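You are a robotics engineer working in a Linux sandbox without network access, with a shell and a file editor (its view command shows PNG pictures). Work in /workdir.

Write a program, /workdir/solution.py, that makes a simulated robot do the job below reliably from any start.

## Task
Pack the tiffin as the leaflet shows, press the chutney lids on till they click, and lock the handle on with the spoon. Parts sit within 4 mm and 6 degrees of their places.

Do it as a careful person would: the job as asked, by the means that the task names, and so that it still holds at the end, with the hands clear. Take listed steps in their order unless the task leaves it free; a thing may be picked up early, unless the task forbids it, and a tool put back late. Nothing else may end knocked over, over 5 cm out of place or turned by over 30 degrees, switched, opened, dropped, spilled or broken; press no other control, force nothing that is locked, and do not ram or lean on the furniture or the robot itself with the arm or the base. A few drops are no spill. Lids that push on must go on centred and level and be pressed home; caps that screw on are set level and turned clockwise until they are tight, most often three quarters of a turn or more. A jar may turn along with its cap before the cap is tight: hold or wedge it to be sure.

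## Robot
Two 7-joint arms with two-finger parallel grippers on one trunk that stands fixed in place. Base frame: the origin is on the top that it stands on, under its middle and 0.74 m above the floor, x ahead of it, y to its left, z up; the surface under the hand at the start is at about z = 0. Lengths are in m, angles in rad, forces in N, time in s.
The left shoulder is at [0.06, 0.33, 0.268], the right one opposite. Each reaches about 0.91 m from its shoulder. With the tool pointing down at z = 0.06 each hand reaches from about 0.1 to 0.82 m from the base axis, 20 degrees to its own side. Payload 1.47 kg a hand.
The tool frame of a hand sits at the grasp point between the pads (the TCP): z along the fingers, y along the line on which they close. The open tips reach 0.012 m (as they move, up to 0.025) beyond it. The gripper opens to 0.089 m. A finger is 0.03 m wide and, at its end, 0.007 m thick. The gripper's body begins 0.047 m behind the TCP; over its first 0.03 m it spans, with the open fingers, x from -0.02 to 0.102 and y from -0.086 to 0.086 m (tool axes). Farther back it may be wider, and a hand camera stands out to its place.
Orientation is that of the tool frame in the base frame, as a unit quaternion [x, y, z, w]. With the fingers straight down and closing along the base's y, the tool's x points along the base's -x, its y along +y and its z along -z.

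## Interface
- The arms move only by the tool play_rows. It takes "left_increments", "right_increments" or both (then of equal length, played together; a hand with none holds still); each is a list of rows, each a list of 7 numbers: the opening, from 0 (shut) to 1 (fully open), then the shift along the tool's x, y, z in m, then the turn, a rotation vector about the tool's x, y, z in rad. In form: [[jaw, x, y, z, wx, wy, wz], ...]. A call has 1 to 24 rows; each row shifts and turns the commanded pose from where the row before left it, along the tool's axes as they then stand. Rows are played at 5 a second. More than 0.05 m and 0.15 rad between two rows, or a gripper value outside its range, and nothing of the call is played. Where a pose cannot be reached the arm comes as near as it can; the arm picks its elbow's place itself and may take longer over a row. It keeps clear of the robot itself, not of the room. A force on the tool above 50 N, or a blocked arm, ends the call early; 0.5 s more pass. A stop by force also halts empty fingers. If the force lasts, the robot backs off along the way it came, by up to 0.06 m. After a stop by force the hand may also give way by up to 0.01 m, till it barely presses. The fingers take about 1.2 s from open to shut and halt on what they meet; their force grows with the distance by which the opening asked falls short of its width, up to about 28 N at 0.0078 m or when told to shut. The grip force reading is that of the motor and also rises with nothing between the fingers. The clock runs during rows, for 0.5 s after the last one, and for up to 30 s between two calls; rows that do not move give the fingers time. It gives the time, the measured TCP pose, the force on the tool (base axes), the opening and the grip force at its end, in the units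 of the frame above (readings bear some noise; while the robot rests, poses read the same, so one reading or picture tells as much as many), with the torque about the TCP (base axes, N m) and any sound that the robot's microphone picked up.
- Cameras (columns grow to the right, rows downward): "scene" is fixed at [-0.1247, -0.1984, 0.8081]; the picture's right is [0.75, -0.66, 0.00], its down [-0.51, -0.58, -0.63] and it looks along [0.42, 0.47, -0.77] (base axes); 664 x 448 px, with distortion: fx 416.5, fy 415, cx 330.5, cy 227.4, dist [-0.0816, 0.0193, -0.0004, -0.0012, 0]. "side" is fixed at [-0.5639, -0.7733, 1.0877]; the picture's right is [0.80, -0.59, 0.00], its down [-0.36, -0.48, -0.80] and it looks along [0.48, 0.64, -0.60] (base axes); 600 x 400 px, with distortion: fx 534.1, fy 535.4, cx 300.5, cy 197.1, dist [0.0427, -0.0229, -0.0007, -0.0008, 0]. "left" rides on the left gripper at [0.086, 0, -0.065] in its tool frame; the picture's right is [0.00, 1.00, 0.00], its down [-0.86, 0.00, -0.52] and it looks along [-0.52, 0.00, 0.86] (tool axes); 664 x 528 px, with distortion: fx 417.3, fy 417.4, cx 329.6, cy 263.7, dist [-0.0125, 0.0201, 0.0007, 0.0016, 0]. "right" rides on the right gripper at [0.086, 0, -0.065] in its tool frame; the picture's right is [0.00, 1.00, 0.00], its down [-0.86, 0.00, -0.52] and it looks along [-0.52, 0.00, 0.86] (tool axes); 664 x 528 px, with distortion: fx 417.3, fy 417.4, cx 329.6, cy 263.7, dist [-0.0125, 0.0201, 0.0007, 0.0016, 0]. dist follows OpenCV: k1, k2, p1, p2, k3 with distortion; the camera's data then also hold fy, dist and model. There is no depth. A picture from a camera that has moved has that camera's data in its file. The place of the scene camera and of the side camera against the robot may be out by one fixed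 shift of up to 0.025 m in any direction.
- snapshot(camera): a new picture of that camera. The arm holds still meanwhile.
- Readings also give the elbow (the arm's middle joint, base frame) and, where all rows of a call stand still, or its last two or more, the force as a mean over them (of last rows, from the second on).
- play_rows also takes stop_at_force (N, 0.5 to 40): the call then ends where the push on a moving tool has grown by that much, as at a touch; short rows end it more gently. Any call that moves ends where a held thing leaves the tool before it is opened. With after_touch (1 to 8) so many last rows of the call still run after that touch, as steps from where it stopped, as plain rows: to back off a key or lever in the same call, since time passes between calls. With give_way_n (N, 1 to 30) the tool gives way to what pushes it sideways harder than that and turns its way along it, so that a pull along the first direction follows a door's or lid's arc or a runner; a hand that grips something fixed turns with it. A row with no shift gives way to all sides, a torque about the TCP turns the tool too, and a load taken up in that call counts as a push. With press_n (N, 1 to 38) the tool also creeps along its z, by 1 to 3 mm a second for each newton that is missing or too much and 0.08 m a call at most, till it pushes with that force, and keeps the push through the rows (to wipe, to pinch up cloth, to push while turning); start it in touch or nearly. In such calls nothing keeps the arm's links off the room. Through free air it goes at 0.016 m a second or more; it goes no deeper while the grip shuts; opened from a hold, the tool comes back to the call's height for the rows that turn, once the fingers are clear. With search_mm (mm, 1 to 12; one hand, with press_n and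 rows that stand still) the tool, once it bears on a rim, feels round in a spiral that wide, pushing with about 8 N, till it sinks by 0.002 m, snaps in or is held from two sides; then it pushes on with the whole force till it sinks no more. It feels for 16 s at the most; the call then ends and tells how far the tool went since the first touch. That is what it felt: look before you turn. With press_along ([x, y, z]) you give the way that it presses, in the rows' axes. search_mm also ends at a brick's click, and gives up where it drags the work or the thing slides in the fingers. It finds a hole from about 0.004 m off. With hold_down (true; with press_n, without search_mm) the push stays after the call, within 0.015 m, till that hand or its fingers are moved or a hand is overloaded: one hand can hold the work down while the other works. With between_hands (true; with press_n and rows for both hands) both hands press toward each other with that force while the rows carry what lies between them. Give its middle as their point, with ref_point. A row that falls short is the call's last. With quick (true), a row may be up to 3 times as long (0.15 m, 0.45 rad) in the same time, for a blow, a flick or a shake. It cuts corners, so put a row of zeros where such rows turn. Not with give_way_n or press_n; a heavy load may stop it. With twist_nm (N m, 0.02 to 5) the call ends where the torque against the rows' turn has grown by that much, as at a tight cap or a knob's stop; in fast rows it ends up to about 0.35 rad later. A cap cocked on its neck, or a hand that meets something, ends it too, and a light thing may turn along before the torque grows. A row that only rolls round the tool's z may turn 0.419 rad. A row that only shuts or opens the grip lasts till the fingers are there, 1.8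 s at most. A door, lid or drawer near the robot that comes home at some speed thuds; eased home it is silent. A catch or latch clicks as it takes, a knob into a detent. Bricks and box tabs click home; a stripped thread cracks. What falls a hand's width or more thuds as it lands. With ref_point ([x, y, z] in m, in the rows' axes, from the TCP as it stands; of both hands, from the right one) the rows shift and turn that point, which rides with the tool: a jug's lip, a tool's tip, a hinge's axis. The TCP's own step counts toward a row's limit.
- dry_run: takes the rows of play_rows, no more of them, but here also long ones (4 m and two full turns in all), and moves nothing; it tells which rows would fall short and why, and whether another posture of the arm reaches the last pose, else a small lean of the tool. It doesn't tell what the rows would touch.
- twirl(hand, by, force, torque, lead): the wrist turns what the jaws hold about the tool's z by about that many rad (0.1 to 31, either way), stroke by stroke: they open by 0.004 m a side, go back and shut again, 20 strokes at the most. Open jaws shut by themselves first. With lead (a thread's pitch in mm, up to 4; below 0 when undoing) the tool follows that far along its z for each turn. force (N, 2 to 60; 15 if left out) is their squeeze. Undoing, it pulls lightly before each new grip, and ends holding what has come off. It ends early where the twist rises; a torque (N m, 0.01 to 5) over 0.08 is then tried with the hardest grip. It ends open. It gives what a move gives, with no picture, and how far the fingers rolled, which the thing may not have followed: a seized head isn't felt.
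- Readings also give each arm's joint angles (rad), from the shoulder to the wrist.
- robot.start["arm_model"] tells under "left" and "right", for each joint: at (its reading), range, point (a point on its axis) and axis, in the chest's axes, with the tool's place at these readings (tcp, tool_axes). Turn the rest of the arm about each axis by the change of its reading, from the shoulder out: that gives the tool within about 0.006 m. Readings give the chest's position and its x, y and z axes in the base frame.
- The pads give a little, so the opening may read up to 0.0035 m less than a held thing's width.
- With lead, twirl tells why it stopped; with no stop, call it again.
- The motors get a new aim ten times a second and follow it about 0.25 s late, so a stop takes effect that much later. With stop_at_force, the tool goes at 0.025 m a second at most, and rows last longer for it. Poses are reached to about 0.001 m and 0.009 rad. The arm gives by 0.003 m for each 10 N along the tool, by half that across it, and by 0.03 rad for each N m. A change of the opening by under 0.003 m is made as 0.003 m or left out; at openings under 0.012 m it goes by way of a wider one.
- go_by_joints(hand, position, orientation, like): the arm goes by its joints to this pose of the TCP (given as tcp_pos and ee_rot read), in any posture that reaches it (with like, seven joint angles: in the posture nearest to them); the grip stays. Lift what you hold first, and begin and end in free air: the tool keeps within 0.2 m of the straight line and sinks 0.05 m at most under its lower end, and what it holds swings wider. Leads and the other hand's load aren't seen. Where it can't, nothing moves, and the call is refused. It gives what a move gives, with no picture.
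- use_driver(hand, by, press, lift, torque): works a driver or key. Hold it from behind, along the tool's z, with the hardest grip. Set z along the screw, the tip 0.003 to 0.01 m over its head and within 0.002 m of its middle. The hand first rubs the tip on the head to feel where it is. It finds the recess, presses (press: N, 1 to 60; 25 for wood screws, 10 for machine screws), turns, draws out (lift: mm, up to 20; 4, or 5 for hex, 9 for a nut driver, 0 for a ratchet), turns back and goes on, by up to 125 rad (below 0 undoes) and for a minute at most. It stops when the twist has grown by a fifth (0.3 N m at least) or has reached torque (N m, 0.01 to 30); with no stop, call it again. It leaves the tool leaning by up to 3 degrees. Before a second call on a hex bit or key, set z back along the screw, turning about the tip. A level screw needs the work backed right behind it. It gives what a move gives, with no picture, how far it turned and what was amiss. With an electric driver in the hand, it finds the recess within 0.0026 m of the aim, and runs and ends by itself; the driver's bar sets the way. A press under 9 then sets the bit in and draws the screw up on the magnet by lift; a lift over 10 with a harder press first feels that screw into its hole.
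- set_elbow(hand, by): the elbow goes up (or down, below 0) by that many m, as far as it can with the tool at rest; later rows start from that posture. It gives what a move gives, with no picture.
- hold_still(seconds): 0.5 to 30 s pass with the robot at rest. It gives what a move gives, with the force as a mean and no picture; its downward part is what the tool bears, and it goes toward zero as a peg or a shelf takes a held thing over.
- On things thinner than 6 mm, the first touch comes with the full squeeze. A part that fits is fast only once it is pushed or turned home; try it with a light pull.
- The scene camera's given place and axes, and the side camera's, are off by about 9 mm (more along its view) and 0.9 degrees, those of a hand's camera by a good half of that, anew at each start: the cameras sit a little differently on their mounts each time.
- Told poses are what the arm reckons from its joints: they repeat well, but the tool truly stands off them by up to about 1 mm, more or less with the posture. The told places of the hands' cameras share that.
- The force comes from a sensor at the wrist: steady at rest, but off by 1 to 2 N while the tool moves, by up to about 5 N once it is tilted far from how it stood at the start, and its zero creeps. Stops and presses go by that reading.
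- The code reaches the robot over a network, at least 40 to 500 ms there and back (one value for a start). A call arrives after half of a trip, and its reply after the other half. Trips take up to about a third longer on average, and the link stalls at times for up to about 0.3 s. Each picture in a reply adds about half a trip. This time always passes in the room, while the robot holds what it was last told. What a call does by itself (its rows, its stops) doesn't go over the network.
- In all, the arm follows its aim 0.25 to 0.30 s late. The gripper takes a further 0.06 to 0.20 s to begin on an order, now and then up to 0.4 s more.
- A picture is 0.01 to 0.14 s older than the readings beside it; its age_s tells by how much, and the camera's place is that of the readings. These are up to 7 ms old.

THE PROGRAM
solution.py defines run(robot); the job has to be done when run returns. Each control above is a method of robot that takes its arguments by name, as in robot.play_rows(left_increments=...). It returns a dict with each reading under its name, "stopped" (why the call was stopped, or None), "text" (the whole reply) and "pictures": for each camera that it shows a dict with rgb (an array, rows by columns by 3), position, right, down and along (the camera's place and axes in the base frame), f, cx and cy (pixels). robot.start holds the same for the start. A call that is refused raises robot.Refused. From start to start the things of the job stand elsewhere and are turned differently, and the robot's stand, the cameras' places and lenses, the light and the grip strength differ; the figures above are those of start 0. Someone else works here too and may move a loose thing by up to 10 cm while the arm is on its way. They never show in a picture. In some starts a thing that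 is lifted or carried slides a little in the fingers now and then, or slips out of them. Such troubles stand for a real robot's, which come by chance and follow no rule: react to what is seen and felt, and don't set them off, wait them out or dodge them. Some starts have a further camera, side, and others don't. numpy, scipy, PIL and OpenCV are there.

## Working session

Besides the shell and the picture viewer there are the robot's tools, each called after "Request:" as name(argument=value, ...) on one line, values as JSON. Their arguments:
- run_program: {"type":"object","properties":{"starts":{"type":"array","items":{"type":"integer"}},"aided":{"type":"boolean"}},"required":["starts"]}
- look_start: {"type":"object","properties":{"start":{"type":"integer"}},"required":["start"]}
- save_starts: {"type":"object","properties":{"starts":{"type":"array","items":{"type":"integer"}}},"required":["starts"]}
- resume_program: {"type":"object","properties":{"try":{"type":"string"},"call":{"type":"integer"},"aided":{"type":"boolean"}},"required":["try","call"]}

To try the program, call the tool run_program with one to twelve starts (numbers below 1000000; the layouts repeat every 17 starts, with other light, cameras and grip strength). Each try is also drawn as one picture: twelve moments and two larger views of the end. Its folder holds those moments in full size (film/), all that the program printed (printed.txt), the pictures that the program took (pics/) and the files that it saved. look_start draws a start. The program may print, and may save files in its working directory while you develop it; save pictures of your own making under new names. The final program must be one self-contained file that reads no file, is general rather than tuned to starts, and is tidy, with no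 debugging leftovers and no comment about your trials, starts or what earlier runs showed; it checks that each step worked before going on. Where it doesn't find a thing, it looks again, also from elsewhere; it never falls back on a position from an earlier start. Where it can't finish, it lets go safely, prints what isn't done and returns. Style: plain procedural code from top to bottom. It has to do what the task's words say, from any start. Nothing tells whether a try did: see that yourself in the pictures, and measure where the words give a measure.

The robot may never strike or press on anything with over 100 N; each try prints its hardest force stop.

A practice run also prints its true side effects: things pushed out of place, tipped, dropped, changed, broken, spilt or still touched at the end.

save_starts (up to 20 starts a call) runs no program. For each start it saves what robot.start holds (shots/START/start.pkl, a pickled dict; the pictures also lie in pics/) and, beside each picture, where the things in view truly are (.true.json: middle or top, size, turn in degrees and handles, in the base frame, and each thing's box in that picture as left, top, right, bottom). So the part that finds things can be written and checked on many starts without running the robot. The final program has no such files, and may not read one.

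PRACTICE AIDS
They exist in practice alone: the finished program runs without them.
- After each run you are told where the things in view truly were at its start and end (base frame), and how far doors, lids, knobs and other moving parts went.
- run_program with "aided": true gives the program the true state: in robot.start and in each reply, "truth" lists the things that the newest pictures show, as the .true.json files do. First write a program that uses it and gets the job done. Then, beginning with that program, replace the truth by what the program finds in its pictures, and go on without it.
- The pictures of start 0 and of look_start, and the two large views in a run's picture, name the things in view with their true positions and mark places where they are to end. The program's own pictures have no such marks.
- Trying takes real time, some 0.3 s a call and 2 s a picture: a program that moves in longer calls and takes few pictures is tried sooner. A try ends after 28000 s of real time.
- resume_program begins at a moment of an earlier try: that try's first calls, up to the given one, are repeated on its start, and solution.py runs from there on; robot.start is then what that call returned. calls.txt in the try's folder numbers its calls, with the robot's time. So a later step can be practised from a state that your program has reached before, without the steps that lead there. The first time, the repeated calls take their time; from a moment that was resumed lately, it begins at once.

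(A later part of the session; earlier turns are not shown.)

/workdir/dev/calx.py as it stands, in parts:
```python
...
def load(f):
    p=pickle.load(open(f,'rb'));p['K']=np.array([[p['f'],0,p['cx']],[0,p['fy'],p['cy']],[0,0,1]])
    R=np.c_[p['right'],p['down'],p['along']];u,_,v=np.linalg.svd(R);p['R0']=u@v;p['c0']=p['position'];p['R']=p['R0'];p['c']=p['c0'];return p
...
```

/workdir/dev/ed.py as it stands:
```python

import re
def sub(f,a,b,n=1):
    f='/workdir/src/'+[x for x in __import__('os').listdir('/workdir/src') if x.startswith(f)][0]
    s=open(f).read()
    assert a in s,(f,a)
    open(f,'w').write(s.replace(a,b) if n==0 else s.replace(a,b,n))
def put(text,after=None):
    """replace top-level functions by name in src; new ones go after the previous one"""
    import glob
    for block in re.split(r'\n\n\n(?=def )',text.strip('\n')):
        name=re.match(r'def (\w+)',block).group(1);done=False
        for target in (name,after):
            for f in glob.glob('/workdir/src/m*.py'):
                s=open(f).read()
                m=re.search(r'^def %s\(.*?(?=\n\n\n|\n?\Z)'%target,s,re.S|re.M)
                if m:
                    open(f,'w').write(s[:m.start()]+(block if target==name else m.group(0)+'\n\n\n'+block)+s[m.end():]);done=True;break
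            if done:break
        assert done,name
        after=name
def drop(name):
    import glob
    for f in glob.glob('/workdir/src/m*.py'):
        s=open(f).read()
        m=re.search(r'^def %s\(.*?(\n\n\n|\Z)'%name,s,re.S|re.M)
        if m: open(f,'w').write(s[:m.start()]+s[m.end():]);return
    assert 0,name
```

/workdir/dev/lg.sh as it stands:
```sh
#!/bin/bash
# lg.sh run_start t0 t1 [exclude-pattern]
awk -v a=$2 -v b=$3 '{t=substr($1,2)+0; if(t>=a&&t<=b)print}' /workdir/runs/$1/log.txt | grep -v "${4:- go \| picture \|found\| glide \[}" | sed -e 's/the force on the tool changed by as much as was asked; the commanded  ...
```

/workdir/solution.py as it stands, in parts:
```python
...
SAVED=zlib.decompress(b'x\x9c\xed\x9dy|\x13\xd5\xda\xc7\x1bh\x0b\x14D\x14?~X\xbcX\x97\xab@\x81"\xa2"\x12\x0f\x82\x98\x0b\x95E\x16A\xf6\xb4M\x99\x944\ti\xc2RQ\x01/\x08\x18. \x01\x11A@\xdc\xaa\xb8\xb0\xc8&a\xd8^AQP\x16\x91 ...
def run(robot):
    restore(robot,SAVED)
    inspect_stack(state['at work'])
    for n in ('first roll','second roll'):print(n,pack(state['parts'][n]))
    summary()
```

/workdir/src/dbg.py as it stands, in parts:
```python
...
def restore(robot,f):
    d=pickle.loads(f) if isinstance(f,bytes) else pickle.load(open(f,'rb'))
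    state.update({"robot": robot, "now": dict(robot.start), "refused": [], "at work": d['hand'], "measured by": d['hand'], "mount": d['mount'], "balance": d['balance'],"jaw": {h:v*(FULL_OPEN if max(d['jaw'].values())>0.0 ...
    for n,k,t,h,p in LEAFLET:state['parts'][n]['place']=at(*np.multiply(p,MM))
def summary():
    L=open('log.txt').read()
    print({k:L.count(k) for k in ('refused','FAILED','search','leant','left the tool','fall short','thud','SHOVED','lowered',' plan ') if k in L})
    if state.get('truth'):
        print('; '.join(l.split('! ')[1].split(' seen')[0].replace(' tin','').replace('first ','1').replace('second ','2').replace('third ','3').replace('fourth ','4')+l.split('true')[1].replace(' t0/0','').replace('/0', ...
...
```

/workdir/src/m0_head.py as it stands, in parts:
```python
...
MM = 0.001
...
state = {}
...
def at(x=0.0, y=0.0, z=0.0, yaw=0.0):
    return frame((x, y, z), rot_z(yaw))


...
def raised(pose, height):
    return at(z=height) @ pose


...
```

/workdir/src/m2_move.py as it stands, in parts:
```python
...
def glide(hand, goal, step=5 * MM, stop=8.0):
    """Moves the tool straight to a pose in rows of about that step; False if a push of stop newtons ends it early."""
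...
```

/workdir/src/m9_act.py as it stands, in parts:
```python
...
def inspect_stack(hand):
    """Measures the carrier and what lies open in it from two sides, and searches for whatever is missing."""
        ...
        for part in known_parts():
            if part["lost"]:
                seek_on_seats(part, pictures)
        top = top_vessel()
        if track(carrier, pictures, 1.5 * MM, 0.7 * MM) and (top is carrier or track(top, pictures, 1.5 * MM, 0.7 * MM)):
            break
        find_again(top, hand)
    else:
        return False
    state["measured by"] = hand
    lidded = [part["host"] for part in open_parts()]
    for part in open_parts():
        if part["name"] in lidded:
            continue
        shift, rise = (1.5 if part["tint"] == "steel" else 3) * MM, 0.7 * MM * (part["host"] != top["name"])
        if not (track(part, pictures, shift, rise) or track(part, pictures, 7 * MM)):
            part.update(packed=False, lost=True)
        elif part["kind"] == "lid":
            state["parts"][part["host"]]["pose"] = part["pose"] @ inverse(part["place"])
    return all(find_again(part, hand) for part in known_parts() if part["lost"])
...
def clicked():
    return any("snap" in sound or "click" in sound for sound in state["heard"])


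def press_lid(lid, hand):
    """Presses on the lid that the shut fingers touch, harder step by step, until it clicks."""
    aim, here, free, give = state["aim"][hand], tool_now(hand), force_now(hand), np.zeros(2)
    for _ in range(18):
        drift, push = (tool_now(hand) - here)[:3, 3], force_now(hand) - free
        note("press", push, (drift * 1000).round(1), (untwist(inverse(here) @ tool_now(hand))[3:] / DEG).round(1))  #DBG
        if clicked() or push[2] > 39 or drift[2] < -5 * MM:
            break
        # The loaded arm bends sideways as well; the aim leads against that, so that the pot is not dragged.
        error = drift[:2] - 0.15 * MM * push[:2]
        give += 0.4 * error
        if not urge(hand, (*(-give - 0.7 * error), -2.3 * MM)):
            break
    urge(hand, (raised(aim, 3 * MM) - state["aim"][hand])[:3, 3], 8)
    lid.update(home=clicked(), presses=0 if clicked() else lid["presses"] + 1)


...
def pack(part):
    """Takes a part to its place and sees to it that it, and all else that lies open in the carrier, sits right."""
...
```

Request:
resume_program(try="042_start42", call=150, aided=true)

```text
start 42: the program ran to its end; ended at 607 s after 127 calls; force stops 0; side effects: none; picture: runs/045_start42/film.png
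truly, at the start (base frame, m): tiffin carrier middle [0.279, 0.103, 0.09], turned 179.0 degrees; two-part tiffin tin middle [0.216, 0.269, 0.025], turned 24.0 degrees; two-part tiffin tin middle [0.318, 0.476, 0.025], turned 31.0 degrees; four-part tiffin tin middle [0.511, 0.455, 0.025], turned 4.0 degrees; shallow tiffin cover middle [0.434, 0.219, 0.009], turned -95.0 degrees; carrying handle middle [0.447, 0.069, 0.025], turned 2.0 degrees; locking spoon middle [0.432, -0.176, 0.019], turned -75.0 degrees; cheela roll middle [0.299, -0.033, 0.015], turned -2.0 degrees; cheela roll middle [0.299, -0.093, 0.015], turned 3.0 degrees; laddu middle [0.268, -0.152, 0.019], turned 90.0 degrees; laddu middle [0.268, -0.214, 0.019], turned 160.0 degrees; laddu middle [0.33, -0.152, 0.019], turned -130.0 degrees; laddu middle [0.33, -0.214, 0.019], turned -60.0 degrees; mint chutney pot middle [0.463, -0.018, 0.014], turned 101.0 degrees; tomato chutney pot middle [0.114, -0.112, 0.014], turned 87.0 degrees; chutney pot lid middle [0.555, -0.243, 0.005], turned -139.0 degrees
truly, at the end (base frame, m): tiffin carrier middle [0.279, 0.102, 0.09], turned 178.0 degrees; two-part tiffin tin middle [0.28, 0.103, 0.029], turned -2.0 degrees; two-part tiffin tin middle [0.318, 0.476, 0.025], turned 31.0 degrees; four-part tiffin tin middle [0.511, 0.455, 0.025], turned 4.0 degrees; shallow tiffin cover middle [0.434, 0.219, 0.009], turned -95.0 degrees; carrying handle middle [0.447, 0.069, 0.025], turned 2.0 degrees; locking spoon middle [0.432, -0.176, 0.019], turned -75.0 degrees; cheela roll middle [0.28, 0.082, 0.021], turned -2.0 degrees; cheela roll middle [0.28, 0.122, 0.021], turned -2.0 degrees; laddu middle [0.268, -0.152, 0.019], turned 90.0 degrees; laddu middle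 [0.268, -0.214, 0.019], turned 160.0 degrees; laddu middle [0.33, -0.152, 0.019], turned -130.0 degrees; laddu middle [0.33, -0.214, 0.019], turned -60.0 degrees; mint chutney pot middle [0.463, -0.018, 0.014], turned 101.0 degrees; tomato chutney pot middle [0.114, -0.112, 0.014], turned 87.0 degrees; chutney pot lid middle [0.555, -0.243, 0.005], turned -139.0 degrees
first roll True
second roll True
{'lowered': 2, ' plan ': 4}
1roll r [0.2 3. 0. ]; 1roll r [0.3 0. 0. ] y-0.0; 2roll r [ 0.7 -2. 0. ]; 2roll r [ 1.7 -1. 0. ]
```

```bash
cd /workdir && dev/lg.sh 045_start42 0 9000 | grep -E "seen|push|lowered|glide stop" | head -20; cat dev/off.py | head -20; cat dev/build.py; (timeout 550 python3 dev/t_lay.py 12 13 15 16 > /tmp/lay1.txt 2>&1 &) ; timeout 550 python3 dev/t_lay.py 0 1 2 3; cat /tmp/lay1.txt
```

```text
[411.2] lowered first roll [0. 0.] 0.1 at [0.1 0.5] lead [0.1 0.1 1.2] [ 0. -0.3 -0.1] [0.05, 0.03, 0.0]
[431.8] ! first roll r seen [0.6 3. ] true [0.2 3. 0. ] y0.0 t0/0
[453.3] push -6.5 [ 0.1 -0.5 0.8]
[456.0] push -0.0 [0.4 0. 1. ]
[477.8] ! first roll r seen [0.6 0.2] true [0.3 0. 0. ] y-0.0 t0/0
[539.3] lowered second roll [0. 0.] 0.7 at [0.2 0.6] lead [-0.1 0.1 0.3] [ 0.2 -0.6 -0.1] [0.08, 0.04, -0.01]
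[560.1] ! second roll r seen [1.2 1. ] true [ 0.7 -2. 0. ] y0.0 t0/0
[582.0] push 6.1 [ 0.4 -0.5 0.1]
[584.4] push 0.1 [ 0.3 -0.3 0.4]
[606.1] ! second roll r seen [1.2 1.3] true [ 1.7 -1. 0. ] y0.0 t0/0
import sys,glob,pickle,os
for m in sorted(glob.glob('/workdir/src/m*.py'))+['/workdir/src/dbg.py']: exec(compile(open(m).read(),m,'exec'))
state.update(offline=True,mount={h:np.zeros(6) for h in HANDS},balance={h:np.ones(3) for h in HANDS})
def reset(): state.update(mount={h:np.zeros(6) for h in HANDS},balance={h:np.ones(3) for h in HANDS})
def loadp(f,use=False):
    d=pickle.load(open(f,'rb'))
    if use: state.update(mount=d['mount'],balance=d['balance'],room=d['room'],parts={n:dict(q,form=SHAPES[q['kind']]) for n,q in (d['parts'] or {}).items()},truth=d['truth'],now={h+'_joint angles':d['joints'][h] for h in HANDS})
    p=develop(d['raw'],d['hand'],d['tool'],d['opening']);p['d']=d;p['file']=f;return p
def tile(I,n,name='a'):
    I=list(I);H=max(i.shape[0] for i in I);W=max(i.shape[1] for i in I)
    I=[np.pad(np.uint8(np.clip(i,0,255)),((0,H-i.shape[0]),(0,W-i.shape[1]),(0,0))) for i in I]
    while len(I)%n:I.append(I[0]*0)
    cv2.imwrite(f'/workdir/pics/{name}.png',np.vstack([np.hstack(I[i:i+n]) for i in range(0,len(I),n)])[:,:,::-1])
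def loadrun(d,cal=True):
    reset();F=sorted(glob.glob(d+'/p*.pkl'));P=[loadp(f) for f in F[:30]]
    for h in HANDS: state['balance'][h]=balance_colours([p for p in P[:12] if p['hand']==h])
    for l in open(d+'/log.txt'):
        if 'mount' in l:
            w=l.split('mount')[1];state['mount'][w.split()[0]]=np.array(w.split('[')[1].split(']')[0].split(),float)/1000
    for p in P:correct(p)
import sys,glob,re
# usage: build.py [final] [extra files...]
final='final' in sys.argv
mods=sorted(glob.glob('/workdir/src/m*.py'))
txt=''.join(open(m).read() for m in mods)
if final:
    txt=''.join(l for l in txt.splitlines(True) if not l.rstrip().endswith('#DBG')).replace('.Refused as refusal:','.Refused:')
else:
    txt+=open('/workdir/src/dbg.py').read()
    for a in sys.argv[1:]:
        if a.endswith('.pkl'):
            import pickle,zlib
            d=pickle.load(open(a,'rb'));d.pop('raw');print('resume at call',d['calls'],d['tag']);txt+='import zlib\nSAVED=zlib.decompress(%r)\n'%zlib.compress(pickle.dumps(d))
        else: txt+=open(a).read()
open('/workdir/solution.py','w').write(txt)
print(len(txt.splitlines()),'lines')
      red lid [0.63 0.04] l0 front#26@0:-2>ik | l1 ik>own#0@0:-7 | l2 ik>own#0@0:-7 | l3 ik>ok2.6 | l4 ik>ok2.6 | r0 front#26@0:-2>ik | r1 ik>ik | r2 ik>ik | r3 ik>ik | r4 ik>ik
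0 10 s l:1.0/1 l2:7.1/3 l1:5.7/3 l:0.8/1 l3:2.8/1 l:2.2/1 Rl:4.2/1 l3:3.0/4 l:1.6/1 l:0.7/1 l:2.5/2 l:2.3/2 l:3.9/2 l:3.4/1 l:1.5/1 l:0.7/1 l:0.5/3
1 5 s l:1.0/1 r:4.8/2 r:6.2/1 l:1.1/1 l:1.9/1 l:5.5/1 l:1.5/1 ? l:0.7/1 l:2.4/2 l:3.2/1 l:3.5/1 l:3.9/1 l:1.4/1 l:0.7/1 l:1.4/1
2 7 s l4:3.0/4 r:4.4/2 r:4.0/1 l:1.1/1 r:2.1/2 r:1.7/2 r:1.5/2 ? l:1.0/1 l:2.2/1 l:2.1/1 l:3.4/1 l:3.3/1 l:1.4/1 l:0.7/1 l:2.0/2
3 6 s r:0.9/1 r:3.9/2 r:3.9/2 l3:4.2/2 l:2.5/2 l:1.1/1 r:2.7/3 ? l:1.1/1 l:2.3/1 r:3.2/1 r:3.3/1 r:3.7/2 r:1.4/1 r:0.6/1 r:0.7/1
12 5 s l4:2.9/4 l:4.0/2 l:4.0/2 l:0.8/1 l:1.1/1 l:1.4/2 r:1.7/1 ? l:0.9/1 l:2.1/2 l:2.5/1 l:3.3/1 l:3.7/1 l:1.4/1 l:0.7/1 r:1.3/2
13 6 s l:1.8/3 l:4.1/1 l:4.2/2 l:0.8/1 l:1.6/1 r:3.1/3 r:1.4/1 ? l:1.0/1 l:2.2/1 l:2.2/1 l:3.3/1 l:3.4/1 l:1.5/1 l:0.7/1 l:0.7/6
15 5 s l:1.1/1 r:4.8/3 r:5.0/1 l:1.1/1 l:4.3/3 l3:2.9/3 l:1.8/1 ? l:0.7/1 l:2.4/2 l4:4.6/2 l:3.5/1 l:3.9/1 l:1.4/1 l:0.7/1 l:0.8/1
16 6 s l:1.3/1 l:4.2/2 l:4.7/2 l:1.4/1 l:1.6/1 r:2.1/1 r:1.3/1 ? l:1.6/1 l:2.5/1 l:3.6/2 r:3.7/1 r:3.8/2 r:1.6/1 r:0.7/1 r:1.2/2
```

```bash
cd /workdir && cat > /tmp/e.py <<'EOF'
exec(open('dev/ed.py').read())
sub('m9','''    lid.update(home=clicked(), presses=0 if clicked() else lid["presses"] + 1)
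''','''    if clicked():
        lid.update(home=True, presses=0)
''')
sub('m9','''        return False
    if glide(hand, raised(low, 0.016), 3 * MM, 4):
''','''        return False
    part["presses"] += part["kind"] == "lid" and not part["home"]
    if glide(hand, raised(low, 0.016), 3 * MM, 4):
''')
EOF
python3 /tmp/e.py; cat > dev/x.py <<'EOF'
def run(robot):
    restore(robot,SAVED)
    inspect_stack(state['at work'])
    for n in ('red lid','green lid'):print(n,pack(state['parts'][n]))
    for n in ('red lid','green lid'):
        p=state['parts'][n];h=state['parts'][p['host']];P=h['place']
        for d in (at(3*MM,1*MM),at()):
            h['place']=P@d;p['play']=1.2*MM
            print(n,pack(p))
    summary()
EOF
python3 dev/build.py runs/042_start42/p074.pkl dev/x.py
```

```text
resume at call 401 inspect
1913 lines
```

Request:
resume_program(try="042_start42", call=401, aided=true)

```text
start 42: the program ran to its end; ended at 1387 s after 246 calls; force stops 0; side effects: none; picture: runs/046_start42/film.png
truly, at the start (base frame, m): tiffin carrier middle [0.279, 0.103, 0.09], turned 179.0 degrees; two-part tiffin tin middle [0.216, 0.269, 0.025], turned 24.0 degrees; two-part tiffin tin middle [0.318, 0.476, 0.025], turned 31.0 degrees; four-part tiffin tin middle [0.511, 0.455, 0.025], turned 4.0 degrees; shallow tiffin cover middle [0.434, 0.219, 0.009], turned -95.0 degrees; carrying handle middle [0.447, 0.069, 0.025], turned 2.0 degrees; locking spoon middle [0.432, -0.176, 0.019], turned -75.0 degrees; cheela roll middle [0.299, -0.033, 0.015], turned -2.0 degrees; cheela roll middle [0.299, -0.093, 0.015], turned 3.0 degrees; laddu middle [0.268, -0.152, 0.019], turned 90.0 degrees; laddu middle [0.268, -0.214, 0.019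], turned 160.0 degrees; laddu middle [0.33, -0.152, 0.019], turned -130.0 degrees; laddu middle [0.33, -0.214, 0.019], turned -60.0 degrees; mint chutney pot middle [0.463, -0.018, 0.014], turned 101.0 degrees; tomato chutney pot middle [0.114, -0.112, 0.014], turned 87.0 degrees; chutney pot lid middle [0.555, -0.243, 0.005], turned -139.0 degrees
truly, at the end (base frame, m): tiffin carrier middle [0.279, 0.104, 0.09], turned 179.0 degrees; two-part tiffin tin middle [0.279, 0.104, 0.029], turned -2.0 degrees; two-part tiffin tin middle [0.279, 0.105, 0.073], turned 179.0 degrees; four-part tiffin tin middle [0.511, 0.455, 0.025], turned 4.0 degrees; shallow tiffin cover middle [0.434, 0.219, 0.009], turned -95.0 degrees; carrying handle middle [0.447, 0.069, 0.025], turned 2.0 degrees; locking spoon middle [0.432, -0.176, 0.019], turned -75.0 degrees; cheela roll middle [0.279, 0.084, 0.021], turned -2.0 degrees; cheela roll middle [0.281, 0.123, 0.021], turned 178.0 degrees; laddu middle [0.268, -0.152, 0.019], turned 90.0 degrees; laddu middle [0.268, -0.214, 0.019], turned 160.0 degrees; laddu middle [0.33, -0.152, 0.019], turned -130.0 degrees; laddu middle [0.33, -0.214, 0.019], turned -60.0 degrees; mint chutney pot middle [0.277, 0.075, 0.068], turned 54.0 degrees; tomato chutney pot middle [0.279, 0.133, 0.068], turned -4.0 degrees; chutney pot lid middle [0.277, 0.075, 0.08], turned 159.0 degrees
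red lid True
green lid True
red lid True
red lid True
green lid True
green lid True
{'SHOVED': 9, 'lowered': 5, ' plan ': 10}
red lid r [0.5 0.5 0. ]; red lid r [-0.5 -1.5 0. ]; green lid r [-2.5 -0.5 1. ]; green lid r [-2.5 -1.5 -0. ]; green lid r [ 0.5 0.5 -0. ]; red lid r [-0.5 -0.5 0. ]; red lid r [-0.5 0.5 0. ]; green lid r [-0.5 0.5 -0. ]; green lid r [-1.5 -0.5 -0. ]
```

```bash
cd /workdir && dev/lg.sh 046_start42 0 9000 | grep -E "seen|drag|lowered|heard|SHOVED|plan" | cut -c1-150 | head -60
```

```text
[879.0] plan red lid 2.7 right [-0.1562 0.2113 0.4776 1.8903 0. 0.8768 2.6594] [ 1.3694 0.3128 -0.2462 1.6501 -0. 1.3832 -0.3691] False
[898.5] plan red lid 2.4 right [-0.1562 0.2113 0.4776 1.8903 0. 0.8768 2.6594] [ 1.3685 0.3119 -0.2483 1.6515 0. 1.3827 -0.3712] False
[970.8] lowered red lid [0. 0.] 1.6 at [0.3 0.5] lead [-0.1 0.3 -0.3] [ 0.7 -0.8 1. ] [0.11, 0.12, -0.02]
[987.0] ! red lid r seen [1.5 0.8] true [0.5 0.5 0. ] y0.0 t0/0
[987.0] plan red lid 0.5 right [ 1.1247 0.1506 -0. 1.8843 0. 1.1067 1.0419] None False
[1016.5] said play_rows heard: snap
[1019.1] SHOVED tomato chutney pot [-1. -2. 0.] play_rows
[1034.7] ! red lid r seen [ 0.5 -0.8] true [-0.5 -1.5 0. ] y0.0 t0/0
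[1034.7] plan green lid 1.3 right [ 0.1758 0.1109 -0. 1.9389 0. 1.0918 0.6994] [ 1.0812 -0.0135 0. 2.0878 0. 1.0673 2.6757] False
[1094.5] lowered green lid [0. 0.] 6.8 at [ 0.4 -0.2] lead [-0.2 -0.3 -0.4] [ 0.5 -0.5 1. ] [0.09, 0.11, 0.01]
[1100.9] lowered green lid [0.8 0. ] 6.7 at [-0.1 0.1] lead [ 0. -0.7 0. ] [ 0.5 -0.2 0.8] [0.03, 0.12, 0.01]
[1108.1] lowered green lid [-0.6 0.5] 6.5 at [ 0.1 -0.7] lead [ 0.1 -0.1 -0. ] [1. 0. 0.6] [0.01, 0.16, 0.01]
[1116.3] lowered green lid [ 0.2 -0.8] 2.0 at [-0.3 -0. ] lead [ 0.2 0.2 -0.4] [ 0.7 -0.3 0.7] [0.05, 0.13, 0.02]
[1132.5] ! green lid r seen [-1.2 -0.8] true [-2.5 -0.5 1. ] y0.0 t0/0
[1132.5] plan green lid 0.4 right [ 1.0775 -0.025 0. 2.0965 0. 1.0701 1.314 ] None False
[1158.2] said play_rows heard: snap
[1175.9] ! green lid r seen [-1.9 -1.4] true [-2.5 -1.5 -0. ] y0.0 t0/0
[1175.9] plan green lid 0.5 right [ 1.0779 -0.028 -0. 2.0999 0. 1.0697 1.3084] None False
[1197.5] drag [1.4 0.2] [-1. -1.4 6.2]
[1199.0] SHOVED mint chutney pot [2. 0. 0.] play_rows
[1199.0] drag [0.4 0.2] [-1.3 -0.3 5.9]
[1200.5] drag [-0.4 -0.2] [-0.9 -1. 6.2]
[1202.0] drag [-0.6 -0.3] [ 0. -0.4 5.5]
[1218.8] ! green lid r seen [0.6 0. ] true [ 0.5 0.5 -0. ] y0.0 t0/0
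[1218.8] plan red lid 0.5 right [ 1.1243 0.1467 0. 1.8893 0. 1.1056 -0.1138] None False
[1239.2] SHOVED tomato chutney pot [1. 2. 0.] play_rows
[1239.2] drag [1.3 0.8] [-0.6 -1.1 5.8]
[1240.6] SHOVED tomato chutney pot [2. 1. 0.] play_rows
[1240.6] drag [-0.1 -0.2] [-0.4 -1.6 5.6]
[1242.0] drag [-0.2 -0.3] [ 0.5 -0.1 4.8]
[1243.5] drag [-0.3 -0.3] [0.5 0. 4.7]
[1259.2] ! red lid r seen [-0.3 -0.3] true [-0.5 -0.5 0. ] y0.0 t0/0
[1259.2] plan red lid 0.5 right [1.1219 0.154 0. 1.8799 0. 1.1077 2.1931] None False
[1280.0] drag [-1.8 -0.6] [2.4 0.4 4.4]
[1281.4] drag [-1. -0.1] [2.3 0.4 4.3]
[1282.9] SHOVED tomato chutney pot [-2. -1. 0.] play_rows
[1282.9] drag [0. 0.] [2.1 0.2 4.6]
[1284.4] drag [0.2 0. ] [ 1.6 -0.1 4.8]
[1300.2] ! red lid r seen [0.3 0.2] true [-0.5 0.5 0. ] y0.0 t0/0
[1300.2] plan green lid 0.5 right [ 1.0746 -0.0176 0. 2.0881 0. 1.0711 1.3025] None False
[1322.2] SHOVED mint chutney pot [2. 2. 0.] play_rows
[1322.2] drag [ 1.5 -0.4] [-0.1 -1. 5.6]
[1323.7] drag [ 0.6 -0.2] [-0.6 -0.1 5.4]
[1325.2] drag [ 0.2 -0.1] [ 0.2 -0.1 5.3]
[1326.6] drag [-0.1 -0.2] [0.3 0.1 5.2]
[1327.9] SHOVED mint chutney pot [2. 0. 0.] play_rows
[1343.4] ! green lid r seen [-0.1 0.1] true [-0.5 0.5 -0. ] y0.0 t0/0
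[1343.4] plan green lid 0.5 right [ 1.0704 -0.0102 0. 2.0796 0. 1.0722 1.2988] None False
[1365.2] drag [-2.2 -1.1] [1.9 0.3 4.6]
[1366.7] SHOVED mint chutney pot [-3. -1. 0.] play_rows
[1366.7] drag [-0.3 -0.2] [2.3 0.8 4.2]
[1368.2] drag [0.6 0.5] [2.3 0.5 4.4]
[1369.6] drag [0.7 0.2] [ 1.1 -0.8 5.3]
[1376.1] SHOVED mint chutney pot [-2. -1. 0.] play_rows
[1386.4] ! green lid r seen [-0.7 -0.8] true [-1.5 -0.5 -0. ] y0.0 t0/0
```

```bash
cd /workdir && for d in runs/042_* ; do echo ${d#runs/} $(grep "laddu.* seen" $d/log.txt | sed -e 's/.*! //' -e 's/  */ /g' -e 's/laddu //' -e 's/y0.0 //' -e 's/ t0\/0//' -e 's/seen //' -e 's/ -\?0\. \]/]/g' | tr '\n' ';'); done | cut -c1-520; cat > dev/x.py <<'EOF'
def run(robot):
    restore(robot,SAVED)
    inspect_stack(state['at work'])
    for n in ('first','second','third','fourth'):
        p=state['parts'][n+' laddu'];p['play']=0.9*MM
        print(n,pack(p));p['play']=2*MM
    summary()
EOF
python3 dev/build.py runs/042_start42/p098.pkl dev/x.py
```

```text
042_start35 first l [0.6 2.2] true [ 1.4 1. -1.5] t35/0;first l [ 1.8 0.6] true [ 2.3 -0.2 -1.5] t35/0;second l [-1. 0.2] true [-0.4 -1.1 -1.5] t35/0;third l [-0.4 -2.3] true [ 0.3 -3.8 -1.5] t35/0;third l [ 0.2 -0.7] true [ 0.6 -1.8 -1.5] t35/0;fourth l [3.6 1.9] true [ 4.2 0.1 -1.5] t35/0;fourth l [2.6 1.5] true [ 3.4 1.3 -1.5] t35/0;fourth l [ 1.8 0.3] true [ 2.2 0.4 -1.5] t35/0;
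042_start36 first l [-1.8 -0.3] true [-3.4 0.1 -1.5] t35/0;first l [ 0.4 -1.5] true [-0.7 -1.2 -1.5] t35/0;second l [ 1. -1.4] true [ 0.3 -1.9 -1.5] t35/0;third l [-1.3 -2.9] true [-2.3 -3.5 -1.5] t35/0;third l [-0.8 -1.1] true [-2.4 -1.2 -1.5] t35/0;fourth l [1.3 2.] true [ 1. 3. -1.5] t35/0;fourth l [ 0.7 -0.] true [-0.3 0.3 -1.5] t35/0;
042_start37
042_start40 first l [-0.4 2.5] true [-0.6 2.6 -1.5] t35/0;first l [0.1 0.3] true [-0.6 0.6 -1.5] t35/0;second r [-1.7 -2.6] true [-2.5 -3.6 -1.5] t39/0;second r [-2.6 0.8] true [-2.4 0.4 -1.5] t39/0;second r [-2.1 1.7] true [-2.4 1.4 -1.5] t39/0;second r [-1.4 -0.1] true [-1.4 0.4 -1.5] t39/0;third l [-0. -1.7] true [-0.7 -2.6 -1.5] t35/0;fourth l [2.9 2.4] true [ 3.6 1.5 -1.5] t35/0;fourth l [1.4 2.3] true [ 1.6 1.6 -1.5] t35/0;fourth l [1. 1. 0.] true [ 1.6 -0.4 -1.5] t35/0;
042_start41 first l [ 1.3 -0.9] true [ 0.3 -1.2 -1.5] t35/0;second l [-0.4 0.3] true [-0.2 -0.8 -1.5] t35/0;third r [ 1.2 -0.9] true [ 1.3 -1.7 -1.5] t35/0;fourth l [1.2 2.] true [ 0.7 1.8 -1.5] t35/0;fourth l [1.1 1.7] true [ 0.7 1.8 -1.5] t35/0;third l [ 1.9 -1.2] true [ 1.3 -1.7 -1.5] t35/0;third l [ 0.7 -0.9] true [ 0.3 -1.7 -1.5] t35/0;
042_start42 first l [-1.8 -0.] true [-3.4 0.3 -1.5] t35/0;first l [-0.6 -0.9] true [-2.4 -0.7 -1.5] t35/0;second l [-2. -1.5] true [-2.6 -1.4 -1.5] t35/0;second l [-2.2 0.3] true [-2.6 0.6 -1.5] t35/0;second l [-2.2 2.2] true [-2.7 2.6 -1.5] t35/0;second l [-2.3 1.] true [-3.6 1.5 -1.5] t35/0;third l [-2. 0.7] true [-3.4 0.6 -1.5] t35/0;third l [-2.1 0.1] true [-4.4 -0.5 -1.5] t35/0;third l [-1.7 1.1] true [-3.4 0.6 -1.5] t35/0;fourth l [ 0.4 -0.2] true [-0.6 0.4 -1.5] t35/0;
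042_start43 first l [ 0.2 -2.3] true [ 0.4 -2.5 -1.5] t35/0;first l [0.2 0.1] true [-0.4 0.5 -1.5] t35/0;second l [ 0.5 -3.] true [ 1.2 -2.6 -1.5] t35/0;second l [ 0.5 -1.3] true [ 1.3 -1.6 -1.5] t35/0;third l [ 1.5 -2.3] true [ 1.3 -2.5 -1.5] t35/0;third l [ 0.6 0.5] true [ 0.5 0.6 -1.5] t35/0;fourth l [ 0.5 -1.5] true [ 1.5 -0.7 -1.5] t35/0;
042_start45 first l [0.4 4.1] true [ 0.7 3.2 -1.5] t35/0;first l [-1.5 2.7] true [-1.2 2.1 -1.5] t35/0;first l [-1.3 2.1] true [-1.1 0.1 -1.5] t35/0;first l [-1.2 1.8] true [-1.2 1.1 -1.5] t35/0;second l [-2.8 -0.2] true [-3.9 -0.4 -1.5] t35/0;second l [-0.4 0.6] true [-0.9 0.8 -1.5] t35/0;third l [-2.8 -1.1] true [-3.1 -1.3 -1.5] t35/0;third l [ 0.1 1.] true [-0.2 0.9 -1.5] t35/0;fourth l [ 3.2 2.7] true [ 3.1 2.3 -1.5] t35/0;fourth l [0.1 1.9] true [ 0.1 1.1 -1.5] t35/0;
resume at call 605 inspect
1910 lines
```

Request:
resume_program(try="042_start42", call=605, aided=true)

```text
start 42: the program ran to its end; ended at 3157 s after 981 calls; force stops 0; side effects: none; picture: runs/047_start42/film.png
truly, at the start (base frame, m): tiffin carrier middle [0.279, 0.103, 0.09], turned 179.0 degrees; two-part tiffin tin middle [0.216, 0.269, 0.025], turned 24.0 degrees; two-part tiffin tin middle [0.318, 0.476, 0.025], turned 31.0 degrees; four-part tiffin tin middle [0.511, 0.455, 0.025], turned 4.0 degrees; shallow tiffin cover middle [0.434, 0.219, 0.009], turned -95.0 degrees; carrying handle middle [0.447, 0.069, 0.025], turned 2.0 degrees; locking spoon middle [0.432, -0.176, 0.019], turned -75.0 degrees; cheela roll middle [0.299, -0.033, 0.015], turned -2.0 degrees; cheela roll middle [0.299, -0.093, 0.015], turned 3.0 degrees; laddu middle [0.268, -0.152, 0.019], turned 90.0 degrees; laddu middle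 [0.268, -0.214, 0.019], turned 160.0 degrees; laddu middle [0.33, -0.152, 0.019], turned -130.0 degrees; laddu middle [0.33, -0.214, 0.019], turned -60.0 degrees; mint chutney pot middle [0.463, -0.018, 0.014], turned 101.0 degrees; tomato chutney pot middle [0.114, -0.112, 0.014], turned 87.0 degrees; chutney pot lid middle [0.555, -0.243, 0.005], turned -139.0 degrees
truly, at the end (base frame, m): tiffin carrier middle [0.279, 0.104, 0.09], turned 179.0 degrees; two-part tiffin tin middle [0.279, 0.104, 0.029], turned -2.0 degrees; two-part tiffin tin middle [0.278, 0.105, 0.073], turned 179.0 degrees; four-part tiffin tin middle [0.278, 0.105, 0.117], turned -1.0 degrees; shallow tiffin cover middle [0.434, 0.219, 0.009], turned -95.0 degrees; carrying handle middle [0.447, 0.069, 0.025], turned 2.0 degrees; locking spoon middle [0.432, -0.176, 0.019], turned -75.0 degrees; laddu middle [0.256, 0.084, 0.112], turned -18.0 degrees; laddu middle [0.3, 0.081, 0.112], turned -30.0 degrees; laddu middle [0.251, 0.128, 0.112], turned 155.0 degrees; laddu middle [0.298, 0.127, 0.112], turned -159.0 degrees; mint chutney pot middle [0.276, 0.076, 0.068], turned 54.0 degrees; tomato chutney pot middle [0.279, 0.132, 0.068], turned -5.0 degrees; chutney pot lid middle [0.276, 0.076, 0.08], turned 160.0 degrees; chutney pot lid middle [0.279, 0.132, 0.08], turned -57.0 degrees; melamine tray middle [0.299, -0.121, 0.006], turned -90.0 degrees
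first True
second True
third True
fourth False
{'lowered': 4, ' plan ': 37}
1laddu l [-3.4 0.3 -1.5] t35; 1laddu l [-1.4 -0.6 -1.5] t35; 2laddu l [-2.6 -0.4 -1.5] t35; 2laddu l [-2.6 -0.4 -1.5] t35; 2laddu l [-2.6 0.6 -1.5] t35; 2laddu l [-3.6 1.5 -1.5] t35; 2laddu l [-2.6 0.6 -1.5] t35; 2laddu l [-2.6 1.6 -1.5] t35; 2laddu l [-2.6 1.6 -1.5] t35; 2laddu l [-2.6 1.6 -1.5] t35; 2laddu l [-3.6 1.5 -1.5] t35; 1laddu l [-2.4 -1.7 -1.5] t35; 1laddu l [-2.4 -1.7 -1.5] t35; 3laddu l [-5.4 1.5 -1.5] t35; 3laddu l [-6.4 0.5 -1.5] t35; 3laddu l [-6.4 0.5 -1.5] t35; 3laddu l [-2.4 0.6 -1.5] t39; 4laddu l [-2.6 0.3 -1.5] t35; 4laddu l [-2.6 1.3 -1.5] t35; 4laddu l [-1.6 0.4 -1.5] t35; 4laddu l [-1.6 1.4 -1.5] t35; 1laddu l [-0.4 0.4 -1.5] t35; 4laddu l [-1.6 0.4 -1.5] t35; 3laddu l [-6.4 1.5 -1.5] t35; 3laddu l [-6.4 1.5 -1.5] t35; 3laddu l [-6.4 1.5 -1.5] t35; 3laddu l [-6.4 0.5 -1.5] t35; 3laddu l [-6.4 0.5 -1.5] t35; 3laddu l [-6.4 1.5 -1.5] t35; 3laddu l [-6.4 1.5 -1.5] t35; 1laddu l [-1.4 0.4 -1.5] t35; 4laddu l [-0.6 0.4 -1.5] t35; 3laddu l [-6.4 2.5 -1.5] t35; 3laddu l [-6.4 1.5 -1.5] t35; 3laddu l [-6.4 1.5 -1.5] t35; 2laddu l [-1.6 1.6 -1.5] t35; 3laddu l [-6.4 1.5 -1.5] t35
```

```bash
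cd /workdir && dev/lg.sh 047_start42 0 9000 | grep -E "seen|lowered|heard|SHOVED|stop \[|grip " | cut -c1-150 | head -70
```

```text
[1334.9] grip 0.03 0.0316 4.8 [0. 0.4 0.1]
[1351.5] grip 0.03 0.0316 5.0 [0. 0. 0.5]
[1368.1] grip 0.03 0.0316 4.2 [0.1 0.5 0.7]
[1385.6] hold first laddu 0.5 0.65 off grip [-2. -1.1 1.5 -0. -0. -0. ] slid [ 0.6 0. 0.1 -0. -0.4 0. ] true [-1.2 -1.2 -2. ] y0.0 t34/0 0.0316
[1391.1] hold first laddu 0.56 0.66 off grip [-2. -1.1 1.5 -0. -0. -0. ] slid [ 0.2 0.2 0.1 -0.1 0.4 -0.1] true [-0.7 -0.8 -1.5] y0.0 t34/0 0.0316
[1399.5] lowered first laddu [0. 0.] -0.1 at [ 0.4 -0.1] lead [-0.2 0.2 0.3] [-0.2 0.2 0.1] [-0.04, -0.03, 0.03]
[1415.3] ! first laddu l seen [-2.3 0.4] true [-3.4 0.3 -1.5] y0.0 t35/0
[1436.3] grip 0.027800000000000002 0.0276 0.9 [0. 0.1 0.8]
[1439.7] grip 0.027000000000000003 0.0272 1.8 [0. 0.2 0.7]
[1459.7] ! first laddu l seen [-0.7 -0.3] true [-1.4 -0.6 -1.5] y0.0 t35/0
[1489.9] grip 0.03 0.0324 6.3 [-0.2 0.3 0.2]
[1506.3] grip 0.03 0.0308 4.3 [-0.2 0.3 0. ]
[1523.0] grip 0.03 0.0312 5.0 [0. 0. 0.1]
[1543.7] hold second laddu 0.42 0.63 off grip [-1.5 -0.3 1.4 0. -0. -0. ] slid [-0.4 -0.4 -0.1 0.2 -2.7 0.2] true [ 0.9 -0.2 -1.5] y0.0 t35/0 0.0312
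[1549.3] hold second laddu 0.43 0.61 off grip [-1.5 -0.3 1.4 0. -0. -0. ] slid [-0.3 -0.4 0.1 0.2 -3.3 0.2] true [ 1.9 -0.3 -2.4] y0.0 t35/0 0.0312
[1557.7] lowered second laddu [0. 0.] 0.6 at [-0.3 0.1] lead [ 0.2 -0.1 -0.2] [ 0. 0.2 -0.2] [-0.06, 0.01, 0.04]
[1573.7] ! second laddu l seen [-1.3 -0.9] true [-2.6 -0.4 -1.5] y0.0 t35/0
[1592.8] grip 0.027800000000000002 0.0276 1.3 [0. 0. 0.9]
[1612.8] ! second laddu l seen [-1.3 -0.9] true [-2.6 -0.4 -1.5] y0.0 t35/0
[1629.4] grip 0.027800000000000002 0.0276 1.1 [0. 0.3 0.6]
[1649.6] ! second laddu l seen [-2.9 -0.3] true [-2.6 0.6 -1.5] y0.0 t35/0
[1666.3] grip 0.027800000000000002 0.0272 0.9 [-0.1 0.2 0.5]
[1669.6] grip 0.027000000000000003 0.0272 1.5 [-0.1 0.2 0.6]
[1690.0] ! second laddu l seen [-1.9 1.5] true [-3.6 1.5 -1.5] y0.0 t35/0
[1707.3] grip 0.027800000000000002 0.0272 0.9 [0.3 0.3 0.2]
[1710.9] grip 0.027000000000000003 0.0272 2.2 [0.3 0.3 0.3]
[1731.0] ! second laddu l seen [-2.4 -0.3] true [-2.6 0.6 -1.5] y0.0 t35/0
[1748.6] grip 0.027800000000000002 0.0272 1.1 [-0.1 0.3 0.4]
[1769.0] ! second laddu l seen [-2.6 0.5] true [-2.6 1.6 -1.5] y0.0 t35/0
[1786.9] grip 0.027800000000000002 0.0276 1.1 [0. 0.2 0.5]
[1807.0] ! second laddu l seen [-2.8 0.9] true [-2.6 1.6 -1.5] y0.0 t35/0
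[1824.0] grip 0.027800000000000002 0.0272 1.9 [-0.1 0. 0.3]
[1844.6] ! second laddu l seen [-3.1 0.7] true [-2.6 1.6 -1.5] y0.0 t35/0
[1861.3] grip 0.027800000000000002 0.0272 0.7 [-0.1 0. 0.6]
[1864.9] grip 0.027000000000000003 0.0268 1.5 [-0.1 0.2 0.6]
[1885.6] ! second laddu l seen [-2.7 0.7] true [-3.6 1.5 -1.5] y0.0 t35/0
[1901.9] grip 0.027800000000000002 0.0272 0.1 [0.1 0.1 0.2]
[1905.2] grip 0.027000000000000003 0.0272 1.9 [-0.1 0.1 0.1]
[1925.4] ! first laddu l seen [-1.8 -1.8] true [-2.4 -1.7 -1.5] y0.0 t35/0
[1942.3] grip 0.027800000000000002 0.0276 3.6 [-0.3 0.5 1.6]
[1963.8] ! first laddu l seen [-1.3 -1.8] true [-2.4 -1.7 -1.5] y0.0 t35/0
[1990.2] grip 0.03 0.032 5.8 [-0.2 0.3 -0.1]
[2007.9] grip 0.03 0.0316 4.7 [0.1 0.8 0.2]
[2024.4] grip 0.03 0.0316 4.5 [0.2 0.3 0.2]
[2041.3] hold third laddu 0.72 0.73 off grip [-2.7 0.3 1.9 0. -0. 0. ] slid [ 0.3 0.1 -0.4 -0. 5. -0.1] true [-0.6 1. -1.6] y0.0 t39/0 0.0316
[2046.9] hold third laddu 0.71 0.72 off grip [-2.7 0.3 1.9 0. -0. 0. ] slid [ 0.3 0.1 -0. -0.1 -1.3 -0.1] true [ 0.3 0.7 -1.9] y0.0 t39/0 0.0316
[2055.4] lowered third laddu [0. 0.] -0.3 at [-0.6 -0.3] lead [-0.2 -0.2 0.3] [ 0.1 0.3 -0.2] [-0.07, 0.01, 0.04]
[2071.6] ! third laddu l seen [-4.6 1.1] true [-5.4 1.5 -1.5] y0.0 t35/0
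[2090.3] grip 0.027800000000000002 0.0272 0.2 [0.4 0.3 0.1]
[2093.7] grip 0.027000000000000003 0.0272 1.7 [0.1 0.2 0. ]
[2114.8] ! third laddu l seen [-4.8 1. ] true [-6.4 0.5 -1.5] y0.0 t35/0
[2135.8] grip 0.027800000000000002 0.0272 1.0 [0. 0.4 0.2]
[2139.1] grip 0.027000000000000003 0.0272 2.5 [0. 0.3 0.1]
[2164.7] ! third laddu l seen [-5. 0.9] true [-6.4 0.5 -1.5] y0.0 t35/0
[2181.2] grip 0.027800000000000002 0.0272 0.6 [0.4 0.1 0. ]
[2184.6] grip 0.027000000000000003 0.0268 0.6 [0.4 0.2 0.2]
[2187.9] grip 0.0262 0.0268 4.4 [0.4 0.4 0.2]
[2193.0] glide stop [-0.3 0.6 0.7] [0.1 0.5 0.2]
[2209.3] ! third laddu l seen [-0.9 0.7] true [-2.4 0.6 -1.5] y0.0 t39/0
[2241.9] grip 0.03 0.0312 4.4 [0.3 0.6 0.2]
[2258.7] grip 0.03 0.0308 3.8 [0.3 0.4 0. ]
[2275.3] grip 0.03 0.0304 2.0 [0.2 0.6 0. ]
[2294.5] hold fourth laddu 0.58 0.65 off grip [-1.9 0.7 1.1 0. -0. 0. ] slid [ 0.3 0.2 0.2 -0.1 -1.7 -0.1] true [-0.1 0.8 -1.8] y0.0 t35/0 0.0304
[2300.0] hold fourth laddu 0.63 0.74 off grip [-1.9 0.7 1.1 0. -0. 0. ] slid [ 1. 0.3 -0.5 -0.2 1.4 -0.2] true [-0. 0.5 -1.7] y0.0 t35/0 0.0304
[2308.4] lowered fourth laddu [0. 0.] 0.0 at [0.3 0.3] lead [-0.3 -0.2 0.2] [ 0.1 0.5 -0.2] [-0.1, 0.02, 0.04]
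[2328.3] ! fourth laddu l seen [-1.8 -0.5] true [-2.6 0.3 -1.5] y0.0 t35/0
[2347.0] grip 0.027800000000000002 0.0272 0.1 [0. 0.5 0. ]
[2350.3] grip 0.027000000000000003 0.0268 0.1 [0. 0.4 0.3]
[2353.7] grip 0.0262 0.0268 2.0 [0.1 0.4 0.1]
[2378.2] ! fourth laddu l seen [-1.8 0.7] true [-2.6 1.3 -1.5] y0.0 t35/0
```

```bash
cd /workdir && python3 - <<'EOF'
import json,glob
for s in range(0,12):
    f=sorted(glob.glob(f'shots/{s}/pics/*scene*.true.json'))[0]
    d=json.load(open(f));d=d if isinstance(d,list) else d.get('things',d.get('truth'))
    L=[o for o in d if o['name'].startswith('laddu')]
    print(s,[(o['tilt'],o['foot_top_z']) for o in L])
print(L[0])
EOF
ls dev; cat dev/t_lad.py | head -30
```

```text
0 [(0, [0.004, 0.035]), (0, [0.004, 0.035]), (0, [0.004, 0.035]), (0, [0.004, 0.035])]
1 [(0, [0.004, 0.035]), (0, [0.004, 0.035]), (0, [0.004, 0.035]), (0, [0.004, 0.035])]
2 [(0, [0.004, 0.035]), (0, [0.004, 0.035]), (0, [0.004, 0.035]), (0, [0.004, 0.035])]
3 [(0, [0.004, 0.035]), (0, [0.004, 0.035]), (0, [0.004, 0.035]), (0, [0.004, 0.035])]
4 [(0, [0.004, 0.035]), (0, [0.004, 0.035]), (0, [0.004, 0.035]), (0, [0.004, 0.035])]
5 [(0, [0.004, 0.035]), (0, [0.004, 0.035]), (0, [0.004, 0.035]), (0, [0.004, 0.035])]
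6 [(0, [0.004, 0.035]), (0, [0.004, 0.035]), (0, [0.004, 0.035]), (0, [0.004, 0.035])]
7 [(0, [0.004, 0.035]), (0, [0.004, 0.035]), (0, [0.004, 0.035]), (0, [0.004, 0.035])]
8 [(0, [0.004, 0.035]), (0, [0.004, 0.035]), (0, [0.004, 0.035]), (0, [0.004, 0.035])]
9 [(0, [0.004, 0.035]), (0, [0.004, 0.035]), (0, [0.004, 0.035]), (0, [0.004, 0.035])]
10 [(0, [0.004, 0.035]), (0, [0.004, 0.035]), (0, [0.004, 0.035]), (0, [0.004, 0.035])]
11 [(0, [0.004, 0.035]), (0, [0.004, 0.035]), (0, [0.004, 0.035]), (0, [0.004, 0.035])]
{'name': 'laddu', 'centre': [0.263, -0.211, 0.019], 'size': [0.033, 0.033, 0.031], 'yaw': 92.0, 'tilt': 0, 'foot_top_z': [0.004, 0.035], 'box': [387, 323, 405, 340]}
build.py
calx.py
ed.py
fake.py
gridf.py
lay.py
lg.sh
mont.py
off.py
prof.py
r_pano.py
r_survey.py
rooms.pkl
t_fp.py
t_hold.py
t_insp.py
t_lad.py
t_lad2.py
t_lad3.py
t_lay.py
t_ref.py
t_seat.py
x.py
x2.py
x_aim.py
x_all.py
x_all2.py
x_base.py
x_kin.py
x_roll.py
x_safe.py
x_self.py
x_wrap.py
exec(open('dev/off.py').read())
import re
for d in sys.argv[1:]:
    L=[(int(m.group(1)),m.group(2)) for m in (re.search(r'picture (\d+) \w+ (.*)',l) for l in open(d+'/log.txt')) if m]
    for i,(n,t) in enumerate(L[:-2]):
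        if t.startswith('hold') and 'laddu' in t and L[i+1][1]=='inspect':
            a=pickle.load(open(f'{d}/p{n:03d}.pkl','rb'));b=pickle.load(open(f'{d}/p{n+1:03d}.pkl','rb'));g=pickle.load(open(f'{d}/p{n-3:03d}.pkl','rb'))
            T=a['tool'];near=lambda tr,p:min([o for o in tr if o['name']=='laddu'],key=lambda o:np.linalg.norm(np.array(o['centre'])-p))
            o=near(a['truth'],moved(T,(0,0,0.02)));q=near(b['truth'],np.array(o['centre']));s=near(g['truth'],moved(g['tool'],(0,0,0.08)))
            part=a['parts'][t[5:]];seat=a['parts']['upper tin']['pose']@part['place'];R=T[:3,:3].T
            print(d[-2:],a['hand'][0],'inhand',(moved(inverse(T),o['centre'])*1000).round(),'aim err',(R@(np.array(o['centre'])-seat[:3,3])*1000)[:2].round(),'fall',(R@(np.array(q['centre'])-o['centre'])*1000)[:2].round(),'tilt',s['tilt'],o['tilt'],q['tilt'],'yaw',round((s['yaw']-yaw_of(g['tool'])/DEG)%360),round((o['yaw']-yaw_of(T)/DEG)%360),round((q['yaw']-yaw_of(T)/DEG)%360),round(a['opening']*1000,1))
```

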